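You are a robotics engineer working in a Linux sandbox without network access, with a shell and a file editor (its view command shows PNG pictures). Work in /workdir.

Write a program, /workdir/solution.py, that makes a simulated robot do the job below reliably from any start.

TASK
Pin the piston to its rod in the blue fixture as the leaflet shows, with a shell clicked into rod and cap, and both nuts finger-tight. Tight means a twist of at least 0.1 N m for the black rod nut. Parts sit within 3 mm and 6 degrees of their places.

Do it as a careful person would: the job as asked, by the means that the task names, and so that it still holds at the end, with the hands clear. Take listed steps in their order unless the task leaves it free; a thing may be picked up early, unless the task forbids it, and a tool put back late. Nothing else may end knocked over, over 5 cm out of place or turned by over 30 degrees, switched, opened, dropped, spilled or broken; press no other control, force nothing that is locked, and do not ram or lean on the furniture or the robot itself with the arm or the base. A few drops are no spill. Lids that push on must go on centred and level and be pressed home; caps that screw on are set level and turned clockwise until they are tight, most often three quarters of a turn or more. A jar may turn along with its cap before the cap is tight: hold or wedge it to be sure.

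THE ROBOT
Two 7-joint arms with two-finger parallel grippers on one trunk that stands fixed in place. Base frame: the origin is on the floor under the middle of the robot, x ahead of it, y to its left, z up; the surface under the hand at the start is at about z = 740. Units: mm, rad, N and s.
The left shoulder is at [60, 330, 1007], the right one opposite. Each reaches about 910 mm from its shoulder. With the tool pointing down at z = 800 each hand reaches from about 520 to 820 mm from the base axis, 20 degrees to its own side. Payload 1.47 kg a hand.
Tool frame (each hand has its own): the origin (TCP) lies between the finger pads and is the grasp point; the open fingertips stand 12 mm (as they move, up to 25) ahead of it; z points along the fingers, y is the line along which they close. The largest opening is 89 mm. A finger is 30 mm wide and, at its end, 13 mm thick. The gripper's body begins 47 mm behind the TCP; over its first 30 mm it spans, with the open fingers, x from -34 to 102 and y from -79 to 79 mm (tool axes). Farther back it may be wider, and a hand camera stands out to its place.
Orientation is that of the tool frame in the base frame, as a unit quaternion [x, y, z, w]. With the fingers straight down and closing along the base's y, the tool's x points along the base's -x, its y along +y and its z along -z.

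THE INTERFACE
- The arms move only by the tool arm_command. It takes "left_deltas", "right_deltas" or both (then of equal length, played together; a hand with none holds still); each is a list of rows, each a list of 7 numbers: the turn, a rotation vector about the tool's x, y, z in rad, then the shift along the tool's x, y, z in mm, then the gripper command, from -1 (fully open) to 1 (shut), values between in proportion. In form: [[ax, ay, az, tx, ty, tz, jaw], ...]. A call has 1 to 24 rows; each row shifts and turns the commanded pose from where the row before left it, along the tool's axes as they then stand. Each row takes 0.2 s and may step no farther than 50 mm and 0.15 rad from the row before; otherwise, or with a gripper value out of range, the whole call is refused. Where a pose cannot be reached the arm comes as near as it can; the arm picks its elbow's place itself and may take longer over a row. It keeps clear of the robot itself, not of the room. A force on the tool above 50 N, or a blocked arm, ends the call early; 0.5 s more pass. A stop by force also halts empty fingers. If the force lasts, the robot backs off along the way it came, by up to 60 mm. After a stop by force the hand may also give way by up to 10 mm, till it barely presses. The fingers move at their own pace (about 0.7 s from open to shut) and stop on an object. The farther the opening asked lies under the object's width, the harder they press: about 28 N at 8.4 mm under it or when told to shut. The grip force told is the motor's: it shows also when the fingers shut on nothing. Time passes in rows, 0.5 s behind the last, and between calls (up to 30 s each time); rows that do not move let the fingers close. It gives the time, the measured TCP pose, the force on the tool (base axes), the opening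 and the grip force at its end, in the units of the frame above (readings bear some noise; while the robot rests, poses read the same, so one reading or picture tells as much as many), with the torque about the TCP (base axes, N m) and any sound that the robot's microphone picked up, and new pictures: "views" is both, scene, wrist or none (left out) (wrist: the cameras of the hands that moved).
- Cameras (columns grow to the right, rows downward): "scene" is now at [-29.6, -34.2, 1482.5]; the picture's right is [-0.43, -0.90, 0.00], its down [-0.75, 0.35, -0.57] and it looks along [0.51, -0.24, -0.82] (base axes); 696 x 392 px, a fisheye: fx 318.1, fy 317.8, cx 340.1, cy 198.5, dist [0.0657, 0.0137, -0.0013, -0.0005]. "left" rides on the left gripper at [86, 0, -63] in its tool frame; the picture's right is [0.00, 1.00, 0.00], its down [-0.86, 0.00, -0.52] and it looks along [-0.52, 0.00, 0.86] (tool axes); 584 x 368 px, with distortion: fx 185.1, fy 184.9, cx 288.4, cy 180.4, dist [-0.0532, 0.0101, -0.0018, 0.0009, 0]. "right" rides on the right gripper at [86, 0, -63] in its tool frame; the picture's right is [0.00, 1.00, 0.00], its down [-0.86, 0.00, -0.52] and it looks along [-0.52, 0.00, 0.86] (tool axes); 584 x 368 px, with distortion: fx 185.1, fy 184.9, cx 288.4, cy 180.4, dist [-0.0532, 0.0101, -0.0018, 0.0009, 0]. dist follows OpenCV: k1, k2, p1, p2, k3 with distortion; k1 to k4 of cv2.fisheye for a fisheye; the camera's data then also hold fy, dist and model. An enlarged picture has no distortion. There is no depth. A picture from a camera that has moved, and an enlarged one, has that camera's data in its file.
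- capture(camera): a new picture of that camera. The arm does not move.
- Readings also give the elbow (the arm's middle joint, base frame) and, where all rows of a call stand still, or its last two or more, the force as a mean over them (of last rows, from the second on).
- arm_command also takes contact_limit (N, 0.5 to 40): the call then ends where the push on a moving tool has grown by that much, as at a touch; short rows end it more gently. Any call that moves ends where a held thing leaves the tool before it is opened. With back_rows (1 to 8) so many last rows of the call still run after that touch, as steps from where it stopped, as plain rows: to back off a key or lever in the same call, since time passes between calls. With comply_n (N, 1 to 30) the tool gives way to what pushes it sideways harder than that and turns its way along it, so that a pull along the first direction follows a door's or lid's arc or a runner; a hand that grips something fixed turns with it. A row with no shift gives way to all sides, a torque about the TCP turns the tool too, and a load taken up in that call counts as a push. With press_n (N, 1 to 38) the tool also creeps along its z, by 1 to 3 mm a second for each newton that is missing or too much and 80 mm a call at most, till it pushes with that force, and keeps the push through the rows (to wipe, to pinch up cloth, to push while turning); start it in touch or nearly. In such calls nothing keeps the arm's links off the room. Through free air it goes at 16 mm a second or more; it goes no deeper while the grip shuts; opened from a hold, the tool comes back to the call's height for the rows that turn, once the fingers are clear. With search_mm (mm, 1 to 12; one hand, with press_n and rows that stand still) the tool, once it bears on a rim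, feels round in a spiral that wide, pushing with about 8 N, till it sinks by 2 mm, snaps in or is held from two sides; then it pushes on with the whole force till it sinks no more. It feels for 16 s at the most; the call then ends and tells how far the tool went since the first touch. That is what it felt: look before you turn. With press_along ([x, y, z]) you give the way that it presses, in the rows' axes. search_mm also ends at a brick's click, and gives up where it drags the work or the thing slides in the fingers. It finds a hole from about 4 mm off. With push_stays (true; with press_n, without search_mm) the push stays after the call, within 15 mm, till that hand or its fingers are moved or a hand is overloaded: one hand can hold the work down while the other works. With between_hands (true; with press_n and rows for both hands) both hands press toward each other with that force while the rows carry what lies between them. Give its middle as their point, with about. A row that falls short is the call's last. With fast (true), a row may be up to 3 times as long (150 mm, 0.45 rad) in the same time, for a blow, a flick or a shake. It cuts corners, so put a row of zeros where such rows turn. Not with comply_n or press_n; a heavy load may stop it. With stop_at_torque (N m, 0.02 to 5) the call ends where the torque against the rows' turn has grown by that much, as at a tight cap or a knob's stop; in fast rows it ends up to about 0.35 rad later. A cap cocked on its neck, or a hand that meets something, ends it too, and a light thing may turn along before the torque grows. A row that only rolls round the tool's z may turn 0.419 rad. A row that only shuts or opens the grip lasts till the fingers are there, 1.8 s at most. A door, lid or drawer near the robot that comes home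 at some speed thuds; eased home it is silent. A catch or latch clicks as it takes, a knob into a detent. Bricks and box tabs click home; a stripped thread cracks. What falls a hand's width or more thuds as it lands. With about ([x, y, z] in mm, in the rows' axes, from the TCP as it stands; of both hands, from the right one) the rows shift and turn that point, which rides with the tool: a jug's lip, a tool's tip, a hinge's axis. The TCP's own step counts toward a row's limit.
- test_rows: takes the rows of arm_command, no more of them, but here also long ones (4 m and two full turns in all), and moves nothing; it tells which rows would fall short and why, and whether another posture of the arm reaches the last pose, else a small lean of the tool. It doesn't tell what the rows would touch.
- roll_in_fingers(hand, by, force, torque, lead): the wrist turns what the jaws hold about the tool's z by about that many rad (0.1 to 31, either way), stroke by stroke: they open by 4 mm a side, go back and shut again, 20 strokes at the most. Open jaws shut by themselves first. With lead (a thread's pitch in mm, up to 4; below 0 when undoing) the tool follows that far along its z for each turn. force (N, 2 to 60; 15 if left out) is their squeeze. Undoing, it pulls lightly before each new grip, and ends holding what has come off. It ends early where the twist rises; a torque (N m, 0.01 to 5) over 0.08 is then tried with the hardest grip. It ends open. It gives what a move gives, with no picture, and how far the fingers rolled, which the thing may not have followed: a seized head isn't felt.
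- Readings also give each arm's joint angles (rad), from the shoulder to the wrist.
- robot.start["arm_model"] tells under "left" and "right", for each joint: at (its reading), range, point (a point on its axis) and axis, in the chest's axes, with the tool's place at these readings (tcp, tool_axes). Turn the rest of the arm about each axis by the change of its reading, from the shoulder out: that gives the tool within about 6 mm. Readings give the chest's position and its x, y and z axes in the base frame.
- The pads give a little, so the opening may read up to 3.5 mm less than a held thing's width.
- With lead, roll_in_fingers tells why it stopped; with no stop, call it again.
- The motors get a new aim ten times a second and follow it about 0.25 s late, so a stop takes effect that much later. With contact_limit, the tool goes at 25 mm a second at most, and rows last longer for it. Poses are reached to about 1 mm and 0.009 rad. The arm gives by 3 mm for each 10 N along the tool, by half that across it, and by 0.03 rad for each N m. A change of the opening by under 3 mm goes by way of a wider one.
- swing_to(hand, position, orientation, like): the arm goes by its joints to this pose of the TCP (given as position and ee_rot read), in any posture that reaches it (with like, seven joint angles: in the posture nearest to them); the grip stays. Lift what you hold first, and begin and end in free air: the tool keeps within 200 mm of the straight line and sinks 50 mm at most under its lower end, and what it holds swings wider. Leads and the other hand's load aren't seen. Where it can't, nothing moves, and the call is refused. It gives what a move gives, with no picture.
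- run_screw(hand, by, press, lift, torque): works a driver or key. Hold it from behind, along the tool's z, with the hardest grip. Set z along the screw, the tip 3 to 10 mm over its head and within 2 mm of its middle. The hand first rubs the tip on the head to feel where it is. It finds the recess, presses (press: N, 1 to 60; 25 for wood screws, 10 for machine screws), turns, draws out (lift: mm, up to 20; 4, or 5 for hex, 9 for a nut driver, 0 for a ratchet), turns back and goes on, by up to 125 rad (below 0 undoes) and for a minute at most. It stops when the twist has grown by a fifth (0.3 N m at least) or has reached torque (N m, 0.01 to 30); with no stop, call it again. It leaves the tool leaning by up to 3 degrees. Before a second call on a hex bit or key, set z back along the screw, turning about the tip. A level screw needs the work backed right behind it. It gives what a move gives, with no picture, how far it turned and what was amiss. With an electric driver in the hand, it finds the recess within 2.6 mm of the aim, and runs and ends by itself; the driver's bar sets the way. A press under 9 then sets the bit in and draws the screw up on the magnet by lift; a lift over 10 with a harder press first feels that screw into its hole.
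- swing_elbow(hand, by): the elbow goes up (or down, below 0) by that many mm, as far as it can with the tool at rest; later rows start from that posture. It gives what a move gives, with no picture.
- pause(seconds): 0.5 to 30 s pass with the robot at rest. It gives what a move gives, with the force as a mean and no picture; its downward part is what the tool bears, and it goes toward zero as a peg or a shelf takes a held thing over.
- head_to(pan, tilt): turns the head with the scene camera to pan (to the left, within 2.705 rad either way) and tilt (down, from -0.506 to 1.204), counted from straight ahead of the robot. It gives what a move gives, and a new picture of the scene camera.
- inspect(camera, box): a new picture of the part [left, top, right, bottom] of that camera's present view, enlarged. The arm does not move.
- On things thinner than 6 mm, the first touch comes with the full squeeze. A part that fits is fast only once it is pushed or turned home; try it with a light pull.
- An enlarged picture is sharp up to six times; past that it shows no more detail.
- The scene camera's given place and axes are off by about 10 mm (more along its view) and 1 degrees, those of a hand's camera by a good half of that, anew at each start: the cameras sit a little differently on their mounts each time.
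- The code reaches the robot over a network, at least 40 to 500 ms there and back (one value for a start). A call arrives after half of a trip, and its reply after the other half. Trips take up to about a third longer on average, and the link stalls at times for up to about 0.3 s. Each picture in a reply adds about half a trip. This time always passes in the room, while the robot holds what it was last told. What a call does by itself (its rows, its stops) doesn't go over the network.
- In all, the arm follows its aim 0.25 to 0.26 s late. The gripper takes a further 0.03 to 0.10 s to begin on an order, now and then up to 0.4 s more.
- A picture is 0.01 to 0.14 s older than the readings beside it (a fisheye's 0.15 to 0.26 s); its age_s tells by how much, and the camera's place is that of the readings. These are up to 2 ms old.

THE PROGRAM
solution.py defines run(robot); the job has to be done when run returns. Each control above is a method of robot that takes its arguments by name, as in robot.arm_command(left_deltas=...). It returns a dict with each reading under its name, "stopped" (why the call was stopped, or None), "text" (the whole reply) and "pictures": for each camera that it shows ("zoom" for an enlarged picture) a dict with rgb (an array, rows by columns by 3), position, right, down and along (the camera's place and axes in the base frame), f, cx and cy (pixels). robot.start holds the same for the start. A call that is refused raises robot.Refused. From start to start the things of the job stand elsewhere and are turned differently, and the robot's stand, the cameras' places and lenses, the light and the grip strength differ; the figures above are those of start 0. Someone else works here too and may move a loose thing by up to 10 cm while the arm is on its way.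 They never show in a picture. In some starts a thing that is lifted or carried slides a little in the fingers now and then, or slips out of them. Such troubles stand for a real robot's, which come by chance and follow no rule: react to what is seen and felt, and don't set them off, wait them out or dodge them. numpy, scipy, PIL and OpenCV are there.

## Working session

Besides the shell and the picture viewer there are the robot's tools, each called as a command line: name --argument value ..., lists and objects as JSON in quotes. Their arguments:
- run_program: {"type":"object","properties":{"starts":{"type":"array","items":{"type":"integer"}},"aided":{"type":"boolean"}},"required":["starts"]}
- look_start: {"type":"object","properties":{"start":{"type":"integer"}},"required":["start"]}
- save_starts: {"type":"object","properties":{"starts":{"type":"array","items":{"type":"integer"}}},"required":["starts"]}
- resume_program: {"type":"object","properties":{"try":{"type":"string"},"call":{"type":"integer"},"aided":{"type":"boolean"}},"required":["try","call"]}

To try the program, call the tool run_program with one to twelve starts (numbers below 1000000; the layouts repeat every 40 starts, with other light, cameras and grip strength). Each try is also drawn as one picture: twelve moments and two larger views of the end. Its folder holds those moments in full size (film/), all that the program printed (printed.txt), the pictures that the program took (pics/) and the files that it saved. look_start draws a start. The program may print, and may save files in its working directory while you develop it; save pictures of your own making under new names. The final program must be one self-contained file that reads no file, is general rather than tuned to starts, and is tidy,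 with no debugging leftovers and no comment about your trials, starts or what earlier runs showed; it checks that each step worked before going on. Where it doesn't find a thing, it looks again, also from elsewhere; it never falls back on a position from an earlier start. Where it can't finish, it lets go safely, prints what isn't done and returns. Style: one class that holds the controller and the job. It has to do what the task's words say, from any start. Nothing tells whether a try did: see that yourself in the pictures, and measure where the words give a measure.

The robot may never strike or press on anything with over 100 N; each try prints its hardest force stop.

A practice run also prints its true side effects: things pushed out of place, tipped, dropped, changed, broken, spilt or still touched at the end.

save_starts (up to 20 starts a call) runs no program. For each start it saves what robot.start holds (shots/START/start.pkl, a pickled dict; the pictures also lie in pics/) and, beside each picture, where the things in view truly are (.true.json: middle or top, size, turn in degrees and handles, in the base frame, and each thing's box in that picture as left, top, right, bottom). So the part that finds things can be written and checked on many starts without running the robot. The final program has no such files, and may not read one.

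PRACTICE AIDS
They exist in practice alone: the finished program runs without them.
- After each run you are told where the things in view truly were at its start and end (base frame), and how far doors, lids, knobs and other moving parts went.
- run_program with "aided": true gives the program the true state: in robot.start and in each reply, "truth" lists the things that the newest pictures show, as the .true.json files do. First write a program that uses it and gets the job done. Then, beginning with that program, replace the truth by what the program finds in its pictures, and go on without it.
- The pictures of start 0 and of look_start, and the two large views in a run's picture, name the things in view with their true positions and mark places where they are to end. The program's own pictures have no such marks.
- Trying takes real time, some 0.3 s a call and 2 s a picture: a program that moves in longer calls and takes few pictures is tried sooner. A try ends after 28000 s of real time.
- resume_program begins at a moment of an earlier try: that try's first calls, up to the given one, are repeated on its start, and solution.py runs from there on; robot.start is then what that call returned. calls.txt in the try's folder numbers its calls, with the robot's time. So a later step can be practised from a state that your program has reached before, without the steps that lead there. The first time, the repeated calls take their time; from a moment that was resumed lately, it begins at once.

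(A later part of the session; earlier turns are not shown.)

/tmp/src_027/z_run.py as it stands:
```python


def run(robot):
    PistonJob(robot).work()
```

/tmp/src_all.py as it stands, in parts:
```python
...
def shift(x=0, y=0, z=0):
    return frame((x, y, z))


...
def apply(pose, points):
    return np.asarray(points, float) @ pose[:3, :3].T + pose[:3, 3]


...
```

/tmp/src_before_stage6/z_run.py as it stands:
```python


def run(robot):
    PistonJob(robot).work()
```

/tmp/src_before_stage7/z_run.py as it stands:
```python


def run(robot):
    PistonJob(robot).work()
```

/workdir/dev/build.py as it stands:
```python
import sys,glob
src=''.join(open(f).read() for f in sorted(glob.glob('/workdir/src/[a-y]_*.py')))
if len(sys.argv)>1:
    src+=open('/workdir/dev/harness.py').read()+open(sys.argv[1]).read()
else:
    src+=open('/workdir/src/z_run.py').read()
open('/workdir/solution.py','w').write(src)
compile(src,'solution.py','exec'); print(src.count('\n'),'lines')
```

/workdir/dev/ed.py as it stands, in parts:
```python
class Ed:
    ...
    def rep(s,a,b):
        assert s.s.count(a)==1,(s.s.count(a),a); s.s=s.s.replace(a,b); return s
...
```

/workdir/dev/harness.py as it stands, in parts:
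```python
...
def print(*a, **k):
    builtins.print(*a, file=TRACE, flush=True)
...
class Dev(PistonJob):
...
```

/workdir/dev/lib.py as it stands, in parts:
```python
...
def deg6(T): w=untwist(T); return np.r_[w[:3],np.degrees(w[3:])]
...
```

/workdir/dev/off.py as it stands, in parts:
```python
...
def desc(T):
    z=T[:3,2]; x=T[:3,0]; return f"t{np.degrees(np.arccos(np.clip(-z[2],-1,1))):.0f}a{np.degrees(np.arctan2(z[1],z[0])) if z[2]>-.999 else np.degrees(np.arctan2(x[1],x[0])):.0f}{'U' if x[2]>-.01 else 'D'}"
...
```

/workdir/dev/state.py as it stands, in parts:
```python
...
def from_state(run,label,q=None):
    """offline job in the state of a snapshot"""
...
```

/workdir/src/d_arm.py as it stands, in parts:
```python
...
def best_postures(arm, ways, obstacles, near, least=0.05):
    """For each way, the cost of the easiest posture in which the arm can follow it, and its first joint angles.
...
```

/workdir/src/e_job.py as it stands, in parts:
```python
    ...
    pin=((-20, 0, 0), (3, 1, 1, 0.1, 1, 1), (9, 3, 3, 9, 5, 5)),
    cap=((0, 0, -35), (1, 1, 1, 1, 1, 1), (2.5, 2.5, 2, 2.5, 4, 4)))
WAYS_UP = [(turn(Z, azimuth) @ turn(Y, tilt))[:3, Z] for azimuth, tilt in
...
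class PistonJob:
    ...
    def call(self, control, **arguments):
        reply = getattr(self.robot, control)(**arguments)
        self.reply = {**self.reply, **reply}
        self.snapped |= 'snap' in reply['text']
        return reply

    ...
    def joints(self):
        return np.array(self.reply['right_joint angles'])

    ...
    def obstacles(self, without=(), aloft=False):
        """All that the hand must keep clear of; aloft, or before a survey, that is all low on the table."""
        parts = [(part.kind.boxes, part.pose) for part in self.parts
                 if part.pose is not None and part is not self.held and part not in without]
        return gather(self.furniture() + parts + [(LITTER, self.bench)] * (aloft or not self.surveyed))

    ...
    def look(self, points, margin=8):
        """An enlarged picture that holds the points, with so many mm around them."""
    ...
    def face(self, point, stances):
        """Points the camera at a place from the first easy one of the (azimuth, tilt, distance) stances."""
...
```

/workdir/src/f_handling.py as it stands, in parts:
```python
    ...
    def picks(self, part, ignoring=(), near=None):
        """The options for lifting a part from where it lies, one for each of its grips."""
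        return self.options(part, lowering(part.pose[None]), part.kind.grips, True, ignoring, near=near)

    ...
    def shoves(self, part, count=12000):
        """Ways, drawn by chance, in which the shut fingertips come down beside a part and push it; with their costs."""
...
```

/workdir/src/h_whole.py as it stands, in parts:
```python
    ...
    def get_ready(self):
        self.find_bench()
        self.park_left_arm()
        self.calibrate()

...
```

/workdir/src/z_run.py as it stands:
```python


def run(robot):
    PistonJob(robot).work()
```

```bash
cd /workdir && cat > dev/t_leaf.py <<'E'
def run(robot):
    j = Dev(robot); j.get_ready()
    c = apply(j.bench, (215, 15, 200))
    print(j.face(c, [(0, t, d) for d in (300, 340, 380) for t in (70, 60, 80, 50)]))
    j.call('capture', camera='right')
    for y0, y1 in ((-160, 0), (-60, 100), (20, 180)):
        for (x0, z0), (x1, z1) in (((135, 85), (230, 215)), ((220, 200), (320, 345))):
            j.look(apply(j.bench, [(x0, y0, z0), (x1, y1, z1), (x0, y1, z0), (x1, y0, z1)]), margin=5)
E
python3 dev/build.py dev/t_leaf.py
```

```text
2354 lines
```

run_program --starts '[100]' --aided true

```text
start 100: the program ran to its end; ended at 54 s after 49 calls; force stops 0; side effects: none; picture: runs/037_start100/film.png
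truly, at the start (base frame, mm): piston middle [507.0, -236.0, 765.0], turned -75.0 degrees; connecting rod middle [677.0, -76.0, 750.0], turned -107.0 degrees; piston pin middle [510.0, -371.0, 767.0], turned -90.0 degrees; rod cap middle [455.0, -102.0, 754.0], turned -109.0 degrees; bearing shell middle [391.0, -44.0, 750.0], turned -72.0 degrees; bearing shell middle [416.0, -193.0, 750.0], turned -58.0 degrees; black rod nut middle [665.0, 21.0, 745.0], turned -175.0 degrees; black rod nut middle [715.0, -197.0, 745.0], turned 82.0 degrees; air line plug middle [480.0, 28.0, 746.0], turned 90.0 degrees; air line plug middle [440.0, 28.0, 746.0], turned 90.0 degrees; air line plug middle [520.0, 28.0, 746.0], turned 90.0 degrees; air line plug middle [400.0, 28.0, 746.0], turned 90.0 degrees; air line plug middle [560.0, 28.0, 746.0], turned 90.0 degrees
truly, at the end (base frame, mm): piston middle [507.0, -236.0, 765.0], turned -75.0 degrees; connecting rod middle [677.0, -76.0, 750.0], turned -107.0 degrees; piston pin middle [510.0, -371.0, 767.0], turned -90.0 degrees; rod cap middle [455.0, -102.0, 754.0], turned -109.0 degrees; bearing shell middle [391.0, -44.0, 750.0], turned -72.0 degrees; bearing shell middle [416.0, -193.0, 750.0], turned -58.0 degrees; black rod nut middle [665.0, 21.0, 745.0], turned -175.0 degrees; black rod nut middle [715.0, -197.0, 745.0], turned 82.0 degrees; piston and rod leaflet middle [878.0, -256.0, 953.0], turned -89.0 degrees; valve bridge middle [515.0, 530.0, 748.0], turned -86.0 degrees; valve bridge middle [515.0, 580.0, 748.0], turned -94.0 degrees
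```

```bash
cd /workdir && ls runs/037_start100/pics/*.png | tail -7
```

```text
runs/037_start100/pics/052_right.png
runs/037_start100/pics/053_zoom.png
runs/037_start100/pics/054_zoom.png
runs/037_start100/pics/055_zoom.png
runs/037_start100/pics/056_zoom.png
runs/037_start100/pics/057_zoom.png
runs/037_start100/pics/058_zoom.png
```

```bash
cd /workdir && python3 - <<'E'
import cv2,numpy as np,glob
fs=sorted(glob.glob('runs/037_start100/pics/*.png'))[-7:]
ims=[cv2.imread(f) for f in fs]; print([i.shape for i in ims])
W=np.zeros((3*368,3*584,3),np.uint8)
for k,m in enumerate(ims):
    s=min(584/m.shape[1],368/m.shape[0]); m=cv2.resize(m,None,fx=s,fy=s); W[k//3*368:k//3*368+m.shape[0],k%3*584:k%3*584+m.shape[1]]=m[:368,:584]
cv2.imwrite('/tmp/v.png',W)
E
```

```text
[(368, 584, 3), (372, 584, 3), (372, 584, 3), (372, 584, 3), (372, 584, 3), (372, 584, 3), (372, 584, 3)]
```

View /tmp/v.png

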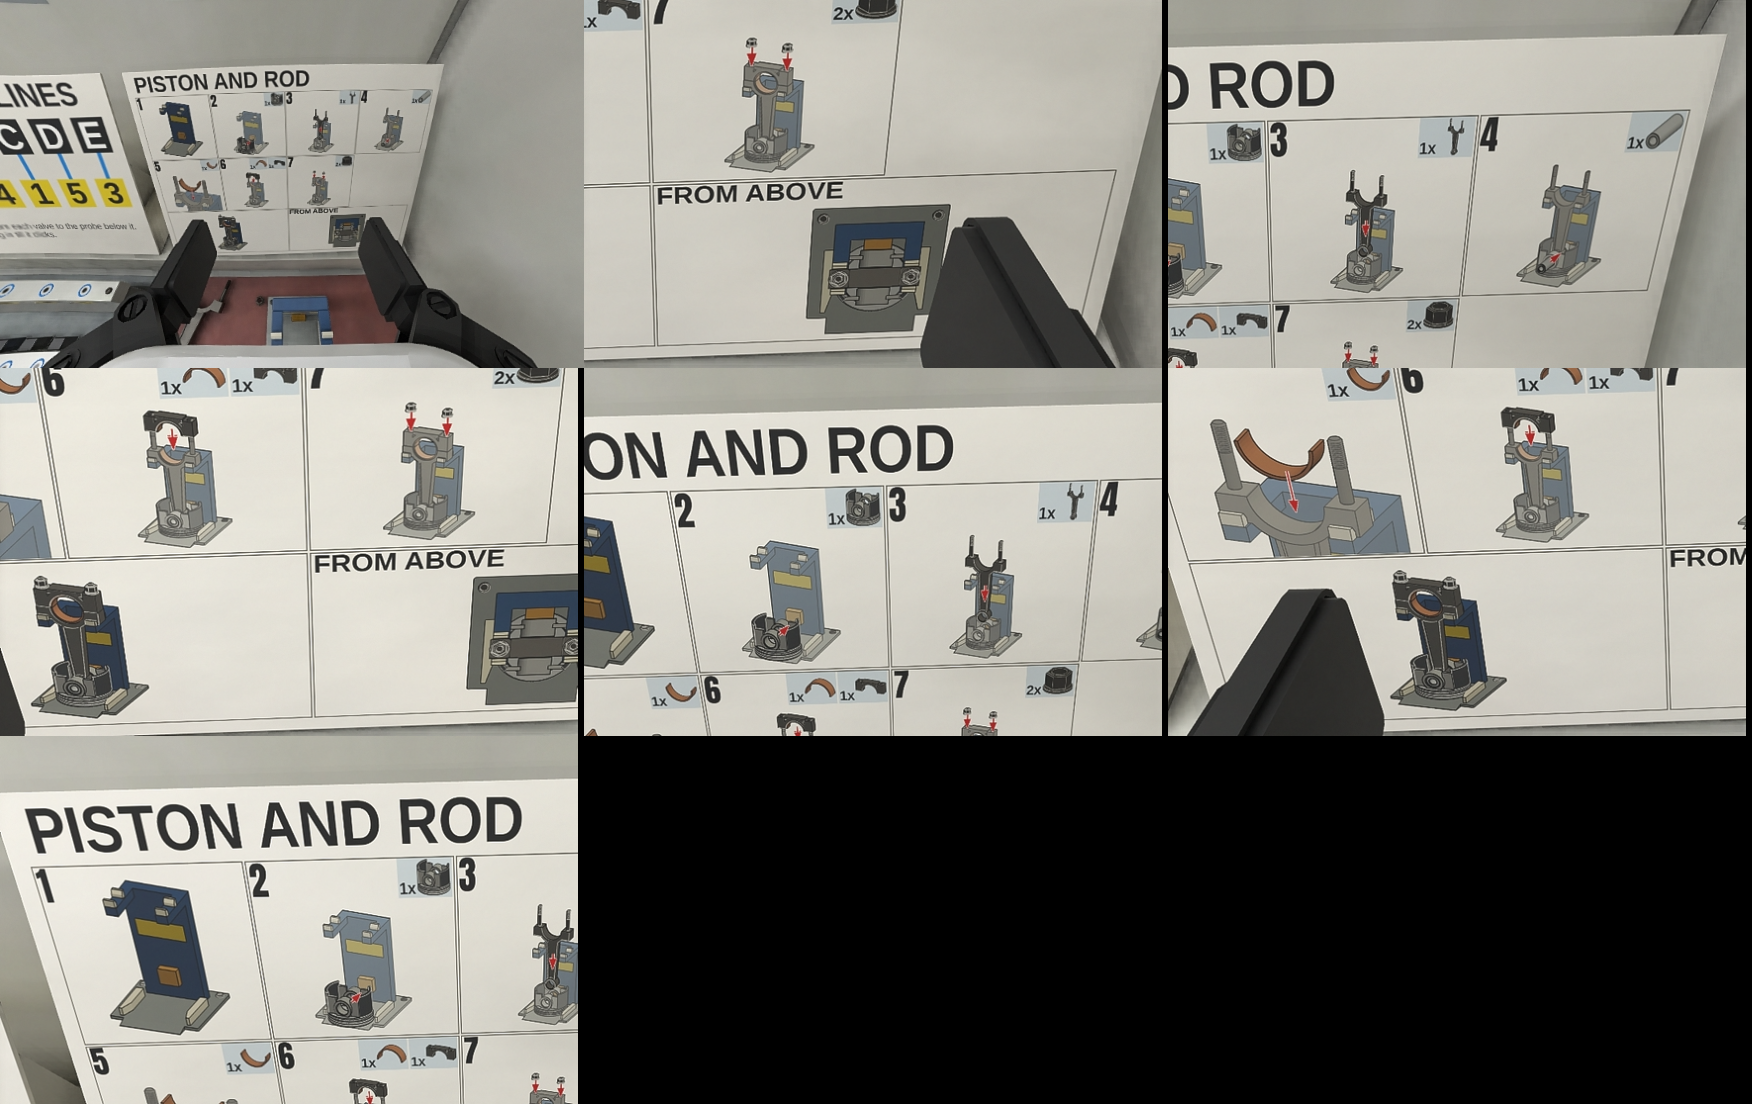

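```bash
cd /workdir && python3 - <<'E'
exec(open('/workdir/dev/ed.py').read())
with Ed('e_job.py') as e:
    e.rep("cap=((0, 0, -35), (1, 1, 1, 1, 1, 1), (2.5, 2.5, 2, 2.5, 4, 4)))","cap=((0, 0, -35), (1, 1, 1, 1, 1, 1), (3, 3, 3, 2.5, 4, 4)))")
E
cat dev/o_37.py; echo ------; cat dev/o_nogrip.py; echo ------; cat dev/o_shove.py; echo -----; cat dev/state.py; echo ----; sed -n 1,110p src/b_models.py
```

```text
exec(open('/workdir/dev/state.py').read())
j=from_state('035_start37','trouble868')
p=[p for p in j.parts if p.name=='nut' and p.pose[1,3]<j.bench[1,3]][0]; print(deg6(inv(j.bench)@p.pose))
print('picks',np.isfinite(j.picks(p).cost).sum())
ways,cost=j.shoves(p); print(len(cost),np.isfinite(cost).sum())
order=np.argsort(cost)[:min(300,np.isfinite(cost).sum())]
for least in (0.05,-0.1,-0.3,-0.6):
    eff,_=best_postures(j.arm,ways[order],j.obstacles(without=[p]),j.joints(),least); print(least,np.isfinite(eff).sum())
------
exec(open('/workdir/dev/off.py').read())
import sys
rng=np.random.default_rng(int(sys.argv[1])); out=[]
jobs=[job(s) for s in (21,32,8,0,13,19)]
t0=time.time()
while time.time()-t0<float(sys.argv[2]):
    j=jobs[rng.integers(len(jobs))]; j.surveyed=True
    for p in j.parts: p.pose=None
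    part=j.parts[rng.choice([0,1,1,2,3,4,6])]
    if part.name!='piston': j.piston.pose=j.bench@PISTON_SEAT
    if part.name not in('piston','rod'): j.rod.pose=j.bench@ROD_SEAT
    k=part.kind; r=rng.integers(len(k.rests)); rest=k.rests[r]
    x,y=rng.uniform((-270,-195),(105,235)); T=j.bench@shift(x,y)@turn(Z,rng.uniform(0,360))@shift(*-apply(rest,k.middle)[:2])@rest
    fixed=j.obstacles(without=[part]); fixed=Record(pose=fixed.pose[1:],half=fixed.half[1:])
    if clearance(T[None],k.boxes,fixed)[0]<0: continue
    part.pose=T
    a=j.options(part,lowering(T[None]),k.grips,True).cost.min()
    b=a if np.isfinite(a) else j.options(part,lowering(T[None]),k.grips,True,least=-2).cost.min()
    out.append((part.name,r,x,y,j.bench[0,3],a,b,inv(j.bench)@T))
pickle.dump(out,open(f'/tmp/nogrip{sys.argv[1]}.pkl','wb'))
------
exec(open('/workdir/dev/off.py').read())
import sys
D=pickle.load(open(f'/tmp/nogrip{sys.argv[1]}.pkl','rb'))
jobs=[job(s) for s in (21,32,8,0,13,19)]
for n,r,x,y,bx,a,b,T in [d for d in D if np.isinf(d[5])][:25]:
    j=min(jobs,key=lambda j:abs(j.bench[0,3]-bx)); j.surveyed=True
    for p in j.parts: p.pose=None
    part=next(p for p in j.parts if p.name==n)
    if n!='piston': j.piston.pose=j.bench@PISTON_SEAT
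    if n not in('piston','rod'): j.rod.pose=j.bench@ROD_SEAT
    part.pose=j.bench@T; t0=time.time(); out=''
    for k in range(3):
        j.overlook(*LOOKOUTS[0]); F=[]
        j.feel=lambda T,*a,**k:(F.append(T),j.go([T],20),False)[2]
        try: j.shove(part)
        except (RuntimeError,ValueError) as e: out+=' '+repr(e)[:40]; continue
        m=(F[1]-F[0])[:3,3]*5/7; part.pose=frame(m)@part.pose
        ok=np.isfinite(j.options(part,lowering(part.pose[None]),part.kind.grips,True).cost.min())
        out+=f' {m[:2].round()} {desc(F[0])} {"OK" if ok else "no"}'
        if ok: break
    print(n,r,round(x),round(y),round(bx),out,f'{time.time()-t0:.0f}s',flush=True)
-----
exec(open('/workdir/dev/off.py').read())
def from_state(run,label,q=None):
    """offline job in the state of a snapshot"""
    st=pickle.load(open(f'/workdir/runs/{run}/state_{label}.pkl','rb')); s=int(run.split('start')[1])
    j=Off(Fake(s%40)); j.bench=st['bench']; P=list(j.parts)
    for h,p,T in st['joins']: j.join(P[h],P[p],T)
    for n,_,T,place in st['parts']: P[n].pose,P[n].place=T,place
    j.surveyed=True
    j.robot.q=np.array(st['q'] if q is None else q); j.robot.gap=89 if not st['held'] else st['held'][2]['width']
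    if st['held']:
        n,T,g=st['held']; j.held=P[n]; j.held.in_hand=T; j.grip=Record(**g); j.robot.width=j.grip.width; j.jaw=1.
    j.reply={**j.reply,**j.robot.rep()}; j.aimed=j.tool()
    return j
----


# ---------------------------------------------------------------- the hand

CAMERA = shift(86, 0, -63) @ turn(Y, -31.231) @ turn(Z, 90)
WIDEST = 89.0


def fingertip(gap):
    """How far the fingertips stand ahead of the TCP at this opening."""
    return np.sqrt(54.7 ** 2 - (gap / 2 - 9.2) ** 2) - 30.1


@lru_cache(maxsize=None)
def hand_boxes(gap):
    y, tip = gap / 2, fingertip(gap)
    return blocks([
        *block_pair(-15.3, 15.3, y, y + 7.1, tip - 42, tip),
        *block_pair(-8, 8, y + 6, y + 14, tip - 42, tip - 7),
        *block_pair(-15, 15, y + 3, y + 19, tip - 47, tip - 37, margin=1),
        *block_pair(-15, 15, y + 3, y + 28, tip - 64, tip - 47, margin=2),
        *block_pair(-8, 8, 52, 79, -85, -38, margin=3),
        block(-22, 22, -54, 54, -75, -45, margin=3), block(-30, 30, -54, 54, -110, -75, margin=3),
        block(-36, 36, -54, 54, -150, -110, margin=3),
        block(-57, -30, -16, 16, -122, -80, margin=4),
        block(-14, 14, -16, 16, -28, 2, frame((83.5, 0, -70)) @ turn(Y, -38), margin=5),
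        block(-6, 6, -6, 6, -70, 0, frame((88, 0, -88)) @ turn(Y, 54), margin=4)])


@lru_cache(maxsize=64)
def finger_shapes(gap):
    """The finger plates, to be seen, and all of the hand that can hide things from its camera."""
    y, tip = gap / 2, fingertip(gap)

    def plate(half, back, short, corner, y0, y1):
        end = tip - short
        return prism([(-half, tip - back), (half, tip - back), (half, end - corner), (half - corner, end),
                      (corner - half, end), (-half, end - corner)], Y, y + y0, y + y1)

    plates = mirrored([plate(15.7, 39.4, 0, 2.2, 2.15, 7.15), plate(14.63, 38.3, 1.1, 1.9, 0.16, 2.15),
                       plate(7.5, 39.4, 7.2, 4, 7.15, 14.1)], Y)
    links = mirrored([cuboid(-16, 16, y + 1, y + 30, tip - 66, tip - 35), cuboid(-9, 9, 50, 80, -85, -37)], Y)
    links.append(cuboid(-24, 24, -56, 56, -80, -43))
    around = mirrored([cuboid(-16.1, 16.1, y - 0.2, y + 7.7, tip - 42, tip + 0.4),
                       cuboid(-8.5, 8.5, y + 6, y + 14.6, tip - 42, tip - 6.7)], Y)
    return Record(plates=mesh(plates), links=mesh(links), whole=mesh(around + links))


# ---------------------------------------------------------------- the bench, in the fixture's frame
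# Its origin lies on the table under the assembled rod; x runs along the pin, toward the upright.

TABLE = 739.3
MAT = (-285, 110, -204, 235)
HOLDER, PIN_REST = shift(-140, -100.5), shift(-140, -100.5, 27.5)
PISTON_SEAT, PIN_SEAT, ROD_SEAT = shift(0.8, 0, 3.6), shift(1.5, 0, 31.4), shift(z=153.3)
ROD_LENGTH, STUD_SPREAD, STUD_LENGTH, CAP_HEIGHT, NUT_HEIGHT = 122.0, 32.0, 40.9, 26.5, 10.55
SHELL_DEPTH = 13.3          # so deep do the shut fingertips go into a shell's hollow
PITCH, THREAD = 1.25, 8.4   # a nut slips onto its stud until it is so far above the cap

FIXTURE = Record(
    shape=mesh([
        *mirrored([cuboid(-16.7, 39.7, 24.2, 37.6, 126.25, 135.45),
                   *mirrored([prism([(10.5, 135.45), (17.15, 135.45), (17.15, 143.5), (13.35, 143.5), (10.5, 139.45)],
                                    Y, 25, 38.1)], X),
                   prism([(-35.9, 42), (-16.2, 36.55), (30, 36.55), (30, 46.2), (-35.9, 46.2)], Z, 3.2, 13)], Y),
        cuboid(-41.2, 72, -58.2, 58.2, 0, 3.2), prism([(-60.15, 0), (-41.2, 0), (-41.2, 3.2)], Y, -40.3, 40.3),
        cuboid(39.7, 55.2, -37.6, 37.6, 3.2, 135.45), cuboid(29.75, 39.7, -11.7, 11.7, 23.1, 42.6),
        cuboid(39.6, 39.7, -30.2, 30.2, 79.4, 100.05)]),
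    boxes=blocks([block(-60.5, 72.5, -58.5, 58.5, 0, 3.3), block(39.7, 55.5, -38, 38, 0, 135.5),
                  block(29.5, 40, -12, 12, 23, 45), *block_pair(-17, 40, 24, 38, 126, 135.5),
                  *block_pair(-17.3, 17.3, 24, 38, 135, 143.5), *block_pair(-36.5, 30, 36.5, 46.5, 0, 12.8)]))

PIN_HOLDER = Record(
    shape=mesh([cuboid(-12, 12, -26, 26, 0, 5), cuboid(-12, 12, -9.5, 9.5, 5, 24.7)]),
    boxes=blocks([block(-12, 12, -26, 26, 0, 8), block(-12, 12, -10.5, 10.5, 0, 24.7)]))

SURROUNDINGS = blocks([
    block(-297, 400, -400, 900, -100, 0),                                  # table
    block(-900, 600, -400, -227, -100, 900),                               # side wall
    block(121, 400, -400, 900, 0, 85),                                     # ledge
    block(0, 100, -400, 900, -20, 500, shift(128, 0, 85) @ turn(Y, 35)),   # leaflets
    block(41, 125, 278, 900, 0, 118), block(-52, 6, 337, 900, 0, 50),      # next station
    block(-48, -16, 318, 340, 0, 8), block(-292, -78, 277, 900, 0, 16)])


# ---------------------------------------------------------------- the parts
# In each part's frame x runs along its bore (the nut's runs along z) and z points up as it stands in the fixture;
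# cap and shell are drawn hollow side up.

def grips(closing, width, centre, tilts, depths, cost=0.0, name=''):
    """Grips that close along an axis on a centre, tilted about that axis, with the tips so deep past the centre."""
    found = []
    for tilt in tilts:
        for rank, depth in enumerate(depths):
            for side in (0, 180):
                pose = (frame(centre) @ closing @ hand_axes(0, tilt) @ turn(Z, side)
                        @ shift(z=depth - fingertip(width)))
                found.append(Record(pose=pose, width=width, opening=min(WIDEST, width + 11.0),
                                    cost=cost + 0.4 * rank, name=name))
    return found


def corner_grips(closing, width, point, tilts, cost, ahead=8):
    """Tilted grips for things that lie low: the lower corners of the fingertips come down beside the point."""
    found = []
    for tilt in tilts:
        along = ahead * np.cos(np.radians(tilt)) * np.sign(tilt), 0, 15 * abs(np.sin(np.radians(tilt)))
        found += grips(closing, width, point + apply(closing, along), (tilt,), (0,), cost)
    return found
```

```bash
cd /workdir && cat > dev/o_37.py <<'E'
exec(open('/workdir/dev/state.py').read())
j=from_state('035_start37','trouble868')
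p=[p for p in j.parts if p.name=='nut' and not p.place][0]
p.pose=j.bench@shift(35,-78)
print(deg6(j.bench),'picks',np.isfinite(j.picks(p).cost).sum())
for k in range(4):
    t0=time.time(); ways,cost=j.shoves(p,24000); print(len(cost),np.isfinite(cost).sum(),time.time()-t0)
    order=np.argsort(cost)[:min(300,np.isfinite(cost).sum())]
    if len(order):
        eff,_=best_postures(j.arm,ways[order],j.obstacles(without=[p]),j.joints()); print(np.isfinite(eff).sum(),[ (desc(ways[o,1]),(ways[o,2]-ways[o,1])[:2,3].round().tolist(),round(e,1)) for o,e in zip(order[:8],eff)])
E
OMP_NUM_THREADS=1 python3 dev/o_37.py; grep -h LANDED runs/03[345]_start*/trace.txt | cut -c1-110 | awk '{print}' | grep -E "nut|shell" | sed 's/LANDED //' | head -70; grep -n "def on_tiptoe" -A10 src/*.py; grep -n "def hand_axes" -A6 src/*.py
```

```text
[ 650.45 -272.45  739.29   -0.     -0.      0.04] picks 0
3647 0 11.460904121398926
3633 3 9.9937105178833
0 [('t30a32D', [-70.0, 3.0], np.float64(inf)), ('t48a26U', [-70.0, -2.0], np.float64(inf)), ('t41a40U', [-70.0, 2.0], np.float64(inf))]
3570 1 11.131311178207397
0 [('t25a42D', [-70.0, 5.0], np.float64(inf))]
3709 1 11.24061369895935
0 [('t44a30U', [-70.0, 3.0], np.float64(inf))]
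nut [([2.0, 32.0, 187.0], 134.0, 0), ([-115.0, -22.0, 6.0], -103.0, 0)]
nut []
nut [([-11.0, -100.0, 6.0], -95.0, 0), ([1.0, 31.0, 187.0], -111.0, 0)]
nut [([-61.0, -142.0, 6.0], 66.0, 0), ([-109.0, 78.0, 6.0], -43.0, 180)]
nut [([-61.0, -142.0, 6.0], 66.0, 0), ([-122.0, 1.0, 6.0], 177.0, 0)]
nut []
shell [([-183.0, 106.0, 11.0], -105.0, 0), ([-1.0, 1.0, 144.0], -89.0, 0)]
nut [([-82.0, 61.0, 6.0], -1.0, 0), ([-37.0, 117.0, 6.0], 163.0, 0)]
nut [([-75.0, 28.0, 9.0], 103.0, 102), ([0.0, 33.0, 187.0], 67.0, 0)]
shell [([-260.0, 226.0, 11.0], -72.0, 0), ([-4.0, 0.0, 146.0], -90.0, 0)]
nut [([-122.0, 204.0, 6.0], 158.0, 0), ([0.0, 32.0, 187.0], 9.0, 0)]
shell [([-274.0, 108.0, 11.0], -90.0, 0), ([-222.0, 114.0, 11.0], -81.0, 0)]
shell [([-274.0, 108.0, 11.0], -90.0, 0), ([1.0, 1.0, 146.0], -91.0, 0)]
nut [([14.0, 74.0, 6.0], 112.0, 0), ([1.0, 33.0, 195.0], -93.0, 0)]
shell [([-229.0, 206.0, 10.0], -95.0, 0), ([-1.0, -2.0, 144.0], -90.0, 3)]
shell [([3.0, -124.0, 21.0], 159.0, 0), ([1.0, -1.0, 144.0], -90.0, 0)]
nut [([-209.0, -110.0, 5.0], -74.0, 0), ([-213.0, -20.0, 5.0], -20.0, 180)]
nut [([-209.0, -110.0, 5.0], -74.0, 0), ([-188.0, 10.0, 5.0], 48.0, 0)]
nut [([-209.0, -110.0, 5.0], -74.0, 0), ([-0.0, 31.0, 195.0], 29.0, 0)]
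shell [([2.0, -0.0, 146.0], -88.0, 0), ([-218.0, 49.0, 11.0], -95.0, 0)]
nut [([-269.0, 64.0, 6.0], -8.0, 0), ([1.0, 32.0, 195.0], 150.0, 0)]
nut []
shell [([-253.0, 228.0, 11.0], -96.0, 0), ([-71.0, -31.0, 11.0], -175.0, 0)]
shell [([-253.0, 228.0, 11.0], -96.0, 0), ([-77.0, -33.0, 11.0], -173.0, 0)]
shell [([-211.0, 169.0, 11.0], -80.0, 0), ([-129.0, -9.0, 11.0], -66.0, 0)]
shell [([-239.0, 1.0, 21.0], -109.0, 0), ([-1.0, -1.0, 144.0], -90.0, 0)]
shell [([-79.0, 101.0, 11.0], 66.0, 0), ([1.0, -0.0, 144.0], -89.0, 0)]
nut [([-122.0, -4.0, 6.0], 127.0, 0), ([1.0, 32.0, 187.0], -112.0, 0)]
nut []
nut [([-209.0, -109.0, 6.0], -74.0, 0), ([-220.0, 101.0, 8.0], 57.0, 96)]
shell [([-1.0, -1.0, 146.0], -90.0, 0), ([-218.0, 49.0, 11.0], -95.0, 0)]
nut []
shell [([-224.0, 94.0, 9.0], -79.0, 90), ([-154.0, 136.0, 11.0], -104.0, 0)]
nut [([-231.0, -95.0, 6.0], 90.0, 0), ([-98.0, -108.0, 6.0], 166.0, 0)]
nut [([-231.0, -95.0, 6.0], 90.0, 0), ([-83.0, -29.0, 6.0], 145.0, 0)]
shell [([-227.0, 161.0, 11.0], -96.0, 0), ([-1.0, -0.0, 144.0], 91.0, 0)]
shell [([-153.0, 125.0, 11.0], -115.0, 0), ([1.0, -1.0, 146.0], -91.0, 0)]
nut [([-210.0, -90.0, 6.0], 125.0, 0), ([-0.0, 31.0, 195.0], 103.0, 0)]
shell [([1.0, 1.0, 146.0], -87.0, 0), ([-239.0, 51.0, 11.0], -114.0, 0)]
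nut [([-259.0, 108.0, 9.0], 122.0, 93), ([-59.0, -165.0, 6.0], 8.0, 0)]
nut [([-122.0, 162.0, 9.0], -66.0, 102), ([-59.0, -165.0, 6.0], 8.0, 0)]
nut [([0.0, 31.0, 187.0], 128.0, 0), ([-145.0, 13.0, 6.0], 17.0, 0)]
shell [([-151.0, 102.0, 21.0], -69.0, 0), ([2.0, 2.0, 144.0], -90.0, 0)]
nut [([2.0, 34.0, 187.0], -170.0, 0), ([-266.0, -95.0, 6.0], -163.0, 0)]
nut []
nut [([1.0, 31.0, 195.0], -13.0, 0), ([-86.0, -130.0, 6.0], -115.0, 0)]
shell [([-113.0, 229.0, 11.0], -94.0, 0), ([-0.0, -1.0, 144.0], -90.0, 1)]
shell [([-234.0, -62.0, 21.0], 165.0, 0), ([-0.0, -1.0, 144.0], -90.0, 0)]
nut []
nut [([-251.0, 240.0, 6.0], 65.0, 0), ([78.0, 110.0, 6.0], 63.0, 0)]
nut [([-56.0, 90.0, 6.0], 38.0, 0), ([78.0, 110.0, 6.0], 63.0, 0)]
nut []
shell [([-135.0, 229.0, 11.0], -85.0, 0), ([-2.0, 1.0, 144.0], -91.0, 0)]
nut [([59.0, 192.0, 6.0], -3.0, 0), ([38.0, -135.0, 6.0], -91.0, 0)]
nut [([59.0, 192.0, 6.0], -3.0, 0), ([34.0, -78.0, 6.0], -2.0, 0)]
nut [([2.0, 34.0, 195.0], 87.0, 0), ([-84.0, -71.0, 6.0], -159.0, 0)]
nut [([-124.0, -169.0, 6.0], -99.0, 0), ([0.0, 32.0, 195.0], 33.0, 0)]
nut [([-124.0, -168.0, 6.0], -97.0, 0), ([1.0, 32.0, 187.0], 14.0, 0)]
shell [([-215.0, 227.0, 10.0], -83.0, 0), ([-184.0, 69.0, 10.0], -95.0, 0)]
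shell [([-221.0, 221.0, 10.0], -83.0, 0), ([-0.0, 0.0, 143.0], -89.0, 0)]
nut [([-0.0, 33.0, 194.0], -88.0, 0), ([-46.0, 239.0, 5.0], -164.0, 0)]
src/b_models.py:256:def on_tiptoe(point, azimuth, tilt, lean):
src/b_models.py-257-    """A leaning pose of the tool in which the lowest corner of the shut fingertips is at the point."""
src/b_models.py-258-    axes = hand_axes(azimuth, tilt) @ turn(X, lean)
src/b_models.py-259-    return frame(point) @ axes @ shift(*np.sign(axes[Z, :2]) * (15, 7), -fingertip(0))
src/b_models.py-260-
src/b_models.py-261-
src/b_models.py-262-def nut_kind():
src/b_models.py-263-    pieces = [post([(8.4, 0), (8.4, 2.1)], count=20), post([(7.42, 2.1), (7.42, NUT_HEIGHT)], count=6),
src/b_models.py-264-              post([(4.4, 10.5), (4.4, 10.6)]), post([(4.4, -0.05), (4.4, 0.05)])]
src/b_models.py-265-    offered = []
src/b_models.py-266-    for angle in range(-24, 25, 8):
src/a_geometry.py:62:def hand_axes(azimuth, tilt):
src/a_geometry.py-63-    """Tool pointing down with its camera toward the azimuth, then tilted to point that way."""
src/a_geometry.py-64-    return turn(Z, azimuth) @ turn(Y, -tilt) @ turn(X, 180)
src/a_geometry.py-65-
src/a_geometry.py-66-
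src/a_geometry.py-67-def densify(ways, step, angle=0.12):
src/a_geometry.py-68-    """Fills ways (count x corners x 4 x 4) with poses no farther apart than step and angle."""
```

```bash
cd /workdir && cat > /tmp/slips2.py <<'E'
import glob,re,collections
for d in sorted(glob.glob('runs/02[0-7]_start*')+glob.glob('runs/036_start*')):
    try: L=open(d+'/trace.txt').read().split('\n')
    except: continue
    t0=0
    for i,l in enumerate(L):
        m=re.search(r't(\d+) arm_c n1  at .* gap (\S+)',l)
        if m and re.search(r'contact_limit',L[i-1]) and float(m[2])>5:
            g0=re.search(r' gap (\S+)',L[i-1])
            if g0 and float(g0[1])>float(m[2])+3: t0=int(m[1])
        if 'has slipped' in l:
            p=[x for x in L[max(0,i-4):i] if ' at [' in x and x.startswith('  [')][-1]
            m=re.search(r't(\d+) .* at \[([^\]]*)\]',p)
            print(d[5:],l[13:-13],int(m[1])-t0,'s',[round(float(x)) for x in m[2].split()])
E
python3 /tmp/slips2.py
```

```text
020_start3 shell 5 s [-39, 0, 226]
020_start3 shell 12 s [-138, -2, 40]
020_start36 cap 14 s [-206, 16, 65]
023_start21 piston 7 s [-78, -1, 81]
023_start24 nut 32 s [4, 34, 252]
023_start4 cap 9 s [-110, 148, 111]
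023_start5 pin 2 s [-102, -99, 66]
023_start7 piston 11 s [-90, 1, 98]
027_start16 rod 14 s [-62, 62, 276]
027_start23 piston 2 s [-36, -137, 78]
027_start28 pin 11 s [-108, -134, 211]
027_start29 pin 11 s [-118, -119, 187]
027_start31 rod 6 s [-84, 101, 137]
027_start7 cap 10 s [-19, -140, 65]
027_start7 pin 21 s [-123, -12, 90]
027_start7 shell 6 s [-33, 8, 225]
027_start7 shell 6 s [-4, 3, 228]
036_start103 cap 15 s [-188, 82, 127]
036_start103 cap 1 s [-187, 63, 60]
036_start103 cap 1 s [-187, 66, 60]
036_start105 piston 2 s [-179, -22, 77]
036_start105 cap 6 s [-66, 143, 62]
036_start105 cap 5 s [-180, 37, 89]
036_start105 cap 1 s [-142, -12, 63]
036_start105 nut 6 s [-79, 50, 212]
036_start107 piston 8 s [-142, 9, 117]
036_start107 cap 9 s [21, -104, 209]
036_start108 shell 1 s [-171, 11, 66]
036_start108 nut 7 s [-29, -29, 246]
036_start108 nut 9 s [-117, -22, 92]
036_start110 rod 2 s [-75, 189, 61]
036_start110 rod 1 s [-71, 191, 62]
036_start110 pin 12 s [-100, -6, 90]
```

```bash
cd /workdir && sed -n 1,119p src/d_arm.py; grep -n "^def clearance" -B1 -A32 src/a_geometry.py; cat dev/off.py
```

```text
# ---------------------------------------------------------------- the arm

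def make_arm(start):
    model, chest = start['arm_model']['right'], squared(start['chest position'], start['chest axes'])
    axes = np.array(model['axis']) @ chest[:3, :3].T
    axes /= norm(axes, axis=1)[:, None]
    tool = squared(model['tcp'], model['tool_axes'])
    return Record(at=np.array(model['at']), limits=np.array(model['range']), points=apply(chest, model['point']),
                  axes=axes, cross=np.cross(np.eye(3), axes[:, None]), tool=chest @ tool)


def forward(arm, joints):
    """Tool pose, joint points, joint axes and Jacobian (lengths in units of 300 mm) for each set of joint angles."""
    rotation, origin = np.tile(np.eye(3), (len(joints), 1, 1)), np.zeros((len(joints), 3))
    points, axes = np.empty((2, len(joints), 7, 3))
    for i, (angle, cross) in enumerate(zip((joints - arm.at).T[..., None, None], arm.cross)):
        points[:, i], axes[:, i] = rotation @ arm.points[i] + origin, rotation @ arm.axes[i]
        rotation = rotation @ (np.eye(3) + np.sin(angle) * cross + (1 - np.cos(angle)) * (cross @ cross))
        origin = points[:, i] - rotation @ arm.points[i]
    tool = np.tile(np.eye(4), (len(joints), 1, 1))
    tool[:, :3, :3], tool[:, :3, 3] = rotation, origin
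    tool = tool @ arm.tool
    jacobian = np.concatenate([np.cross(axes, tool[:, None, :3, 3] - points) / 300, axes], 2).swapaxes(1, 2)
    return tool, points, axes, jacobian


def pursue(arm, joints, targets, rounds):
    """Moves the joints toward the targets by the least change, as the robot does. Gives joints and the miss in mm."""
    for _ in range(rounds):
        tool, _, _, jacobian = forward(arm, joints)
        spin = Rotation.from_matrix(targets[:, :3, :3] @ tool[:, :3, :3].swapaxes(1, 2)).as_rotvec()
        error = np.c_[(targets[:, :3, 3] - tool[:, :3, 3]) / 300, spin]
        back = jacobian.swapaxes(1, 2)
        change = (back @ np.linalg.solve(jacobian @ back + 2e-4 * np.eye(6), error[..., None]))[..., 0]
        joints = joints + change * np.minimum(1, 0.5 / (abs(change).max(1, keepdims=True) + 1e-9))
    return joints, 300 * norm(error, axis=1)


def follow(arm, joints, ways):
    """The joint angles along each of the dense ways, and where the arm keeps to it."""
    track, kept = [], []
    for targets in ways.swapaxes(0, 1):
        joints, miss = pursue(arm, joints, targets, 2)
        track.append(joints)
        kept.append(miss < 8)
    return np.stack(track, 1), np.stack(kept, 1)


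def filled_in(corners, count=36):
    """Each series of postures with so many steps in all between its corners."""
    legs = np.linspace(corners[:, :-1], corners[:, 1:], max(1, count // (corners.shape[1] - 1)), False, axis=2)
    return np.concatenate([legs.reshape(len(corners), -1, 7), corners[:, -1:]], 1)


def bent_swings(arm, starts, ends, point, bow):
    """Postures from each start to its end, such that a point that rides with the tool goes straight but for a bow."""
    count = int(np.clip(abs(ends - starts).max() / 0.4, 2, 9)) + 1
    joints, shares = np.linspace(starts, ends, count, axis=1).reshape(-1, 7), np.linspace(0, 1, count)[:, None]
    first, last = (forward(arm, some)[0][:, None, :3] @ np.r_[point, 1] for some in (starts, ends))
    aims = (first + shares * (last - first) + np.sqrt(4 * shares * (1 - shares)) * bow).reshape(-1, 3)
    for share in (0.4, 0.7, 1, 1, 1):
        tool, points, axes, _ = forward(arm, joints)
        places = tool[:, :3] @ np.r_[point, 1]
        slopes = np.cross(axes, places[:, None] - points)
        pull = np.linalg.solve(slopes.swapaxes(1, 2) @ slopes + 400 * np.eye(3), (aims - places)[..., None])
        joints = joints + share * (slopes @ pull)[..., 0]
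    return joints.reshape(-1, count, 7)


def postures(arm, targets):
    """Several sets of joint angles for each target (elbow in five places, wrist both ways), and which reach it."""
    wrist = targets[:, :3, 3] - 250 * targets[:, :3, Z] - arm.points[0]
    seeds = np.array([(*shoulder, 1.6, *hand) for hand in ((0, 1.2, 0), (2.2, -0.6, 0), (-2.2, -0.6, 0))
                      for shoulder in ((0, 0.2, 0), (1, 0.6, -0.9), (-1, 0.6, 0.9), (-1, -0.6, 0.9), (1, -0.5, -0.9))])
    joints = (seeds + np.arctan2(wrist[:, Y], wrist[:, X])[:, None, None] * np.eye(7)[0]).reshape(-1, 7)
    targets = np.repeat(targets, len(seeds), axis=0)
    rest = forward(arm, joints)[0][:, :3, :3].swapaxes(1, 2) @ targets[:, :3, :3]
    joints[:, 6] = np.arctan2(rest[:, 1, 0] - rest[:, 0, 1], rest[:, 0, 0] + rest[:, 1, 1])
    joints, miss = pursue(arm, joints, targets, 14)
    joints[:, ::2] = (joints[:, ::2] + np.pi) % (2 * np.pi) - np.pi
    return joints.reshape(-1, len(seeds), 7), (miss < 1).reshape(-1, len(seeds))


def ease(arm, joints, obstacles):
    """Room for the links, travel in the joints and agility: 0 where they run out, 1 where they are ample."""
    flat = joints.reshape(-1, 7)
    if len(flat) > 600:
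        batches = [ease(arm, flat[first:first + 600], obstacles) for first in range(0, len(flat), 600)]
        return np.concatenate(batches, 1).reshape(3, *joints.shape[:-1])
    tool, points, axes, jacobian = forward(arm, flat)
    elbow, wrist, flange = points[:, 3], points[:, 4], points[:, 6]
    forearm, aside = [wrist - back * axes[:, 4] for back in (80, 160, 240)], -70 * axes[:, 3]
    links = np.stack([elbow, elbow + aside, (elbow + forearm[2]) / 2 + aside, forearm[2] + aside, *forearm,
                      wrist - 40 * axes[:, 5], wrist + 25 * axes[:, 5], flange - 95 * axes[:, 6],
                      flange - 30 * axes[:, 6]], 1)
    room = (point_distance(links, obstacles).min(2) - (70, 72, 72, 72, 72, 62, 62, 57, 62, 57, 45)).min(1)
    hand = (tool[:, None] @ np.array([[0, 0, -10, 1], [95, 0, -80, 1], [0, 55, -65, 1], [0, -55, -65, 1],
                                      [0, 0, -130, 1]])[..., None])[..., :3, 0]
    upper = np.stack([arm.points[0] + share * (points[:, 2] - arm.points[0]) for share in (0, 0.35, 0.7)], 1)
    column = np.broadcast_to(arm.points[0] - np.outer((80, 170, 260), (0, 0, 1)), upper.shape)
    for outer, inner, apart in ((hand, np.concatenate([upper, column, links[:, 3:7]], 1), 85),
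                                (links[:, 7:], np.concatenate([upper, column], 1), 115),
                                (links[:, 4:9], arm.points[0] + 70 * axes[:, 1:2], 143)):
        room = np.minimum(room, norm(outer[:, :, None] - inner[:, None], axis=3).min((1, 2)) - apart)
    travel = np.minimum(flat - arm.limits[:, 0], arm.limits[:, 1] - flat).min(1)
    agility = np.sqrt(np.maximum(np.linalg.eigvalsh(jacobian @ jacobian.swapaxes(1, 2))[:, 0], 0))
    margins = (room - 5) / 50, (travel - 0.12) / 0.45, (agility - 0.08) / 0.15
    return np.array(margins).reshape(3, *joints.shape[:-1])


def strain(arm, joints, obstacles, least):
    """How awkward each posture is; infinite where it leaves less than the least margin."""
    margins = ease(arm, joints, obstacles)
    return np.where(margins.min(0) < least, np.inf, 3 * (np.maximum(1 - margins, 0) ** 2).sum(0))


def best_postures(arm, ways, obstacles, near, least=0.05):
122-
123:def clearance(poses, moving, fixed, far=20.0):
124-    """Least gap (up to far) between the moving boxes, put at each of the poses, and the fixed ones."""
125-    flat = poses.reshape(-1, 4, 4)
126-    least = np.full(len(flat), float(far))
127-    for first in range(0, len(flat), 500):
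128-        placed = flat[first:first + 500, None] @ moving.pose
129-        reach = norm(moving.half, axis=1)[:, None] + far
130-        which, a, b = np.nonzero(point_distance(placed[..., :3, 3], fixed) < reach)
131-        gaps = separation(placed[which, a], moving.half[a], fixed.pose[b], fixed.half[b])
132-        np.minimum.at(least, first + which, gaps)
133-    return least.reshape(poses.shape[:-2])
134-
135-
136-# ---------------------------------------------------------------- meshes, for finding things in pictures
137-
138-def loft(rings, closed=False):
139-    """Skin over equally long rings of points; open ends get lids."""
140-    rings = np.asarray(rings, float)
141-    count, size = rings.shape[:2]
142-    faces = []
143-    for i in range(count if closed else count - 1):
144-        for j in range(size):
145-            a, b = i * size + j, i * size + (j + 1) % size
146-            c, d = (i + 1) % count * size + (j + 1) % size, (i + 1) % count * size + j
147-            faces += [(a, b, c), (a, c, d)]
148-    if not closed:
149-        last = (count - 1) * size
150-        for j in range(1, size - 1):
151-            faces += [(0, j + 1, j), (last, last + j, last + j + 1)]
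152-    points, faces = rings.reshape(-1, 3), np.array(faces)
153-    return points, faces if np.linalg.det(points[faces]).sum() > 0 else faces[:, ::-1]
154-
155-
exec(open('/workdir/dev/fake.py').read())
import traceback
def desc(T):
    z=T[:3,2]; x=T[:3,0]; return f"t{np.degrees(np.arccos(np.clip(-z[2],-1,1))):.0f}a{np.degrees(np.arctan2(z[1],z[0])) if z[2]>-.999 else np.degrees(np.arctan2(x[1],x[0])):.0f}{'U' if x[2]>-.01 else 'D'}"
LAST={}
_bent=bent_swings
def bent_swings(*a): LAST['bow']=a[-1]; return _bent(*a)
class Off(PistonJob):
    line=''
    def note(s,*a): pass
    def survey(s):
        s.face(apply(s.bench,(-190,30,0)),[(0, tilt, distance) for distance in (450, 410, 370) for tilt in (15, 5)]); s.set_gap(89); s.surveyed=True; return []
    def measure(s,part,spread,*a,**k):
        if part is s.held: part.in_hand=twist(s.random.normal(0,[.3,.1,.3,.002,.006,.002]))@part.in_hand
        return Record(in_hand=part.in_hand,pose=s.load() if part is s.held else part.pose,share=.9,count=500)
    def pick(s,part,plan):
        s.robot.want=plan.grip.width; s.line+=f' {getattr(plan,"cost",0):.0f}{plan.grip.name[:2]}:{desc(plan.way[1])}'+('>L' if getattr(plan,'laying',1) is not None else '>'+desc(plan.put[-2])); super().pick(part,plan)
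    def set_gap(s,gap):
        s.robot.width=getattr(s.robot,'want',None) if gap==0 else None
        s.robot.want=None if gap==0 else getattr(s.robot,'want',None)
        super().set_gap(gap)
    def feel(s,target,limit,step=1.5):
        if limit==8 and s.held and s.held.name=='piston': target=s.aim(s.bench@PISTON_SEAT)
        s.go([target],20); s.snapped=True; return False
    def press(s,*a,**k): s.reply['text']='it sank'
    def swing(s,*p):
        if s.held and len(p)>2 and 'bow' in LAST: s.line+=f" b{LAST['bow'].round().astype(int).tolist()}".replace(', ',',')
        super().swing(*p)
    def detour(s,a,b,w,m):
        LAST.clear()
        t=time.time(); r=super().detour(a,b,w,m); s.line+=f' {"D" if s.held else "d"}{0 if r is None else 2}'+('' if m==14 else f'({m})'); return r
def job(s):
    j=Off(Fake(s)); j.bench=bench0(s); TP=true_parts(truth0(s))
    for p in list(j.parts):
        k=[i for i,(n,T) in enumerate(TP) if n==p.name]
        if k: p.pose=TP.pop(k[0])[1]
        else: p.pose=None
    return j
def whole(s):
    j=job(s); t0=time.time()
    for label, step in [('room', j.make_room), ('piston', j.seat_piston), ('rod', j.seat_rod), ('pin', j.seat_pin), ('push', j.push_pin), ('shell1', j.line_rod), ('shell2', j.line_cap), ('cap', j.seat_cap),
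                            ('nut1', lambda: j.screw_nut('left')), ('nut2', lambda: j.screw_nut('right')), ('nut3', lambda: j.screw_nut('left'))]:
        j.line+=' |'+label
        for k in range(4):
            try:
                if j.held: j.robot.want=j.grip.width
                j.recover(); j.survey(); step(); break
            except Exception as e:
                j.line+=' TROUBLE '+repr(e)+traceback.format_exc()[-400:]*(not isinstance(e,RuntimeError)); j.distrust_grip()
        else:
            j.line+=' FAIL'; break
    print(s,j.line,f'{time.time()-t0:.0f}s n{j.robot.n}',flush=True); return j
```

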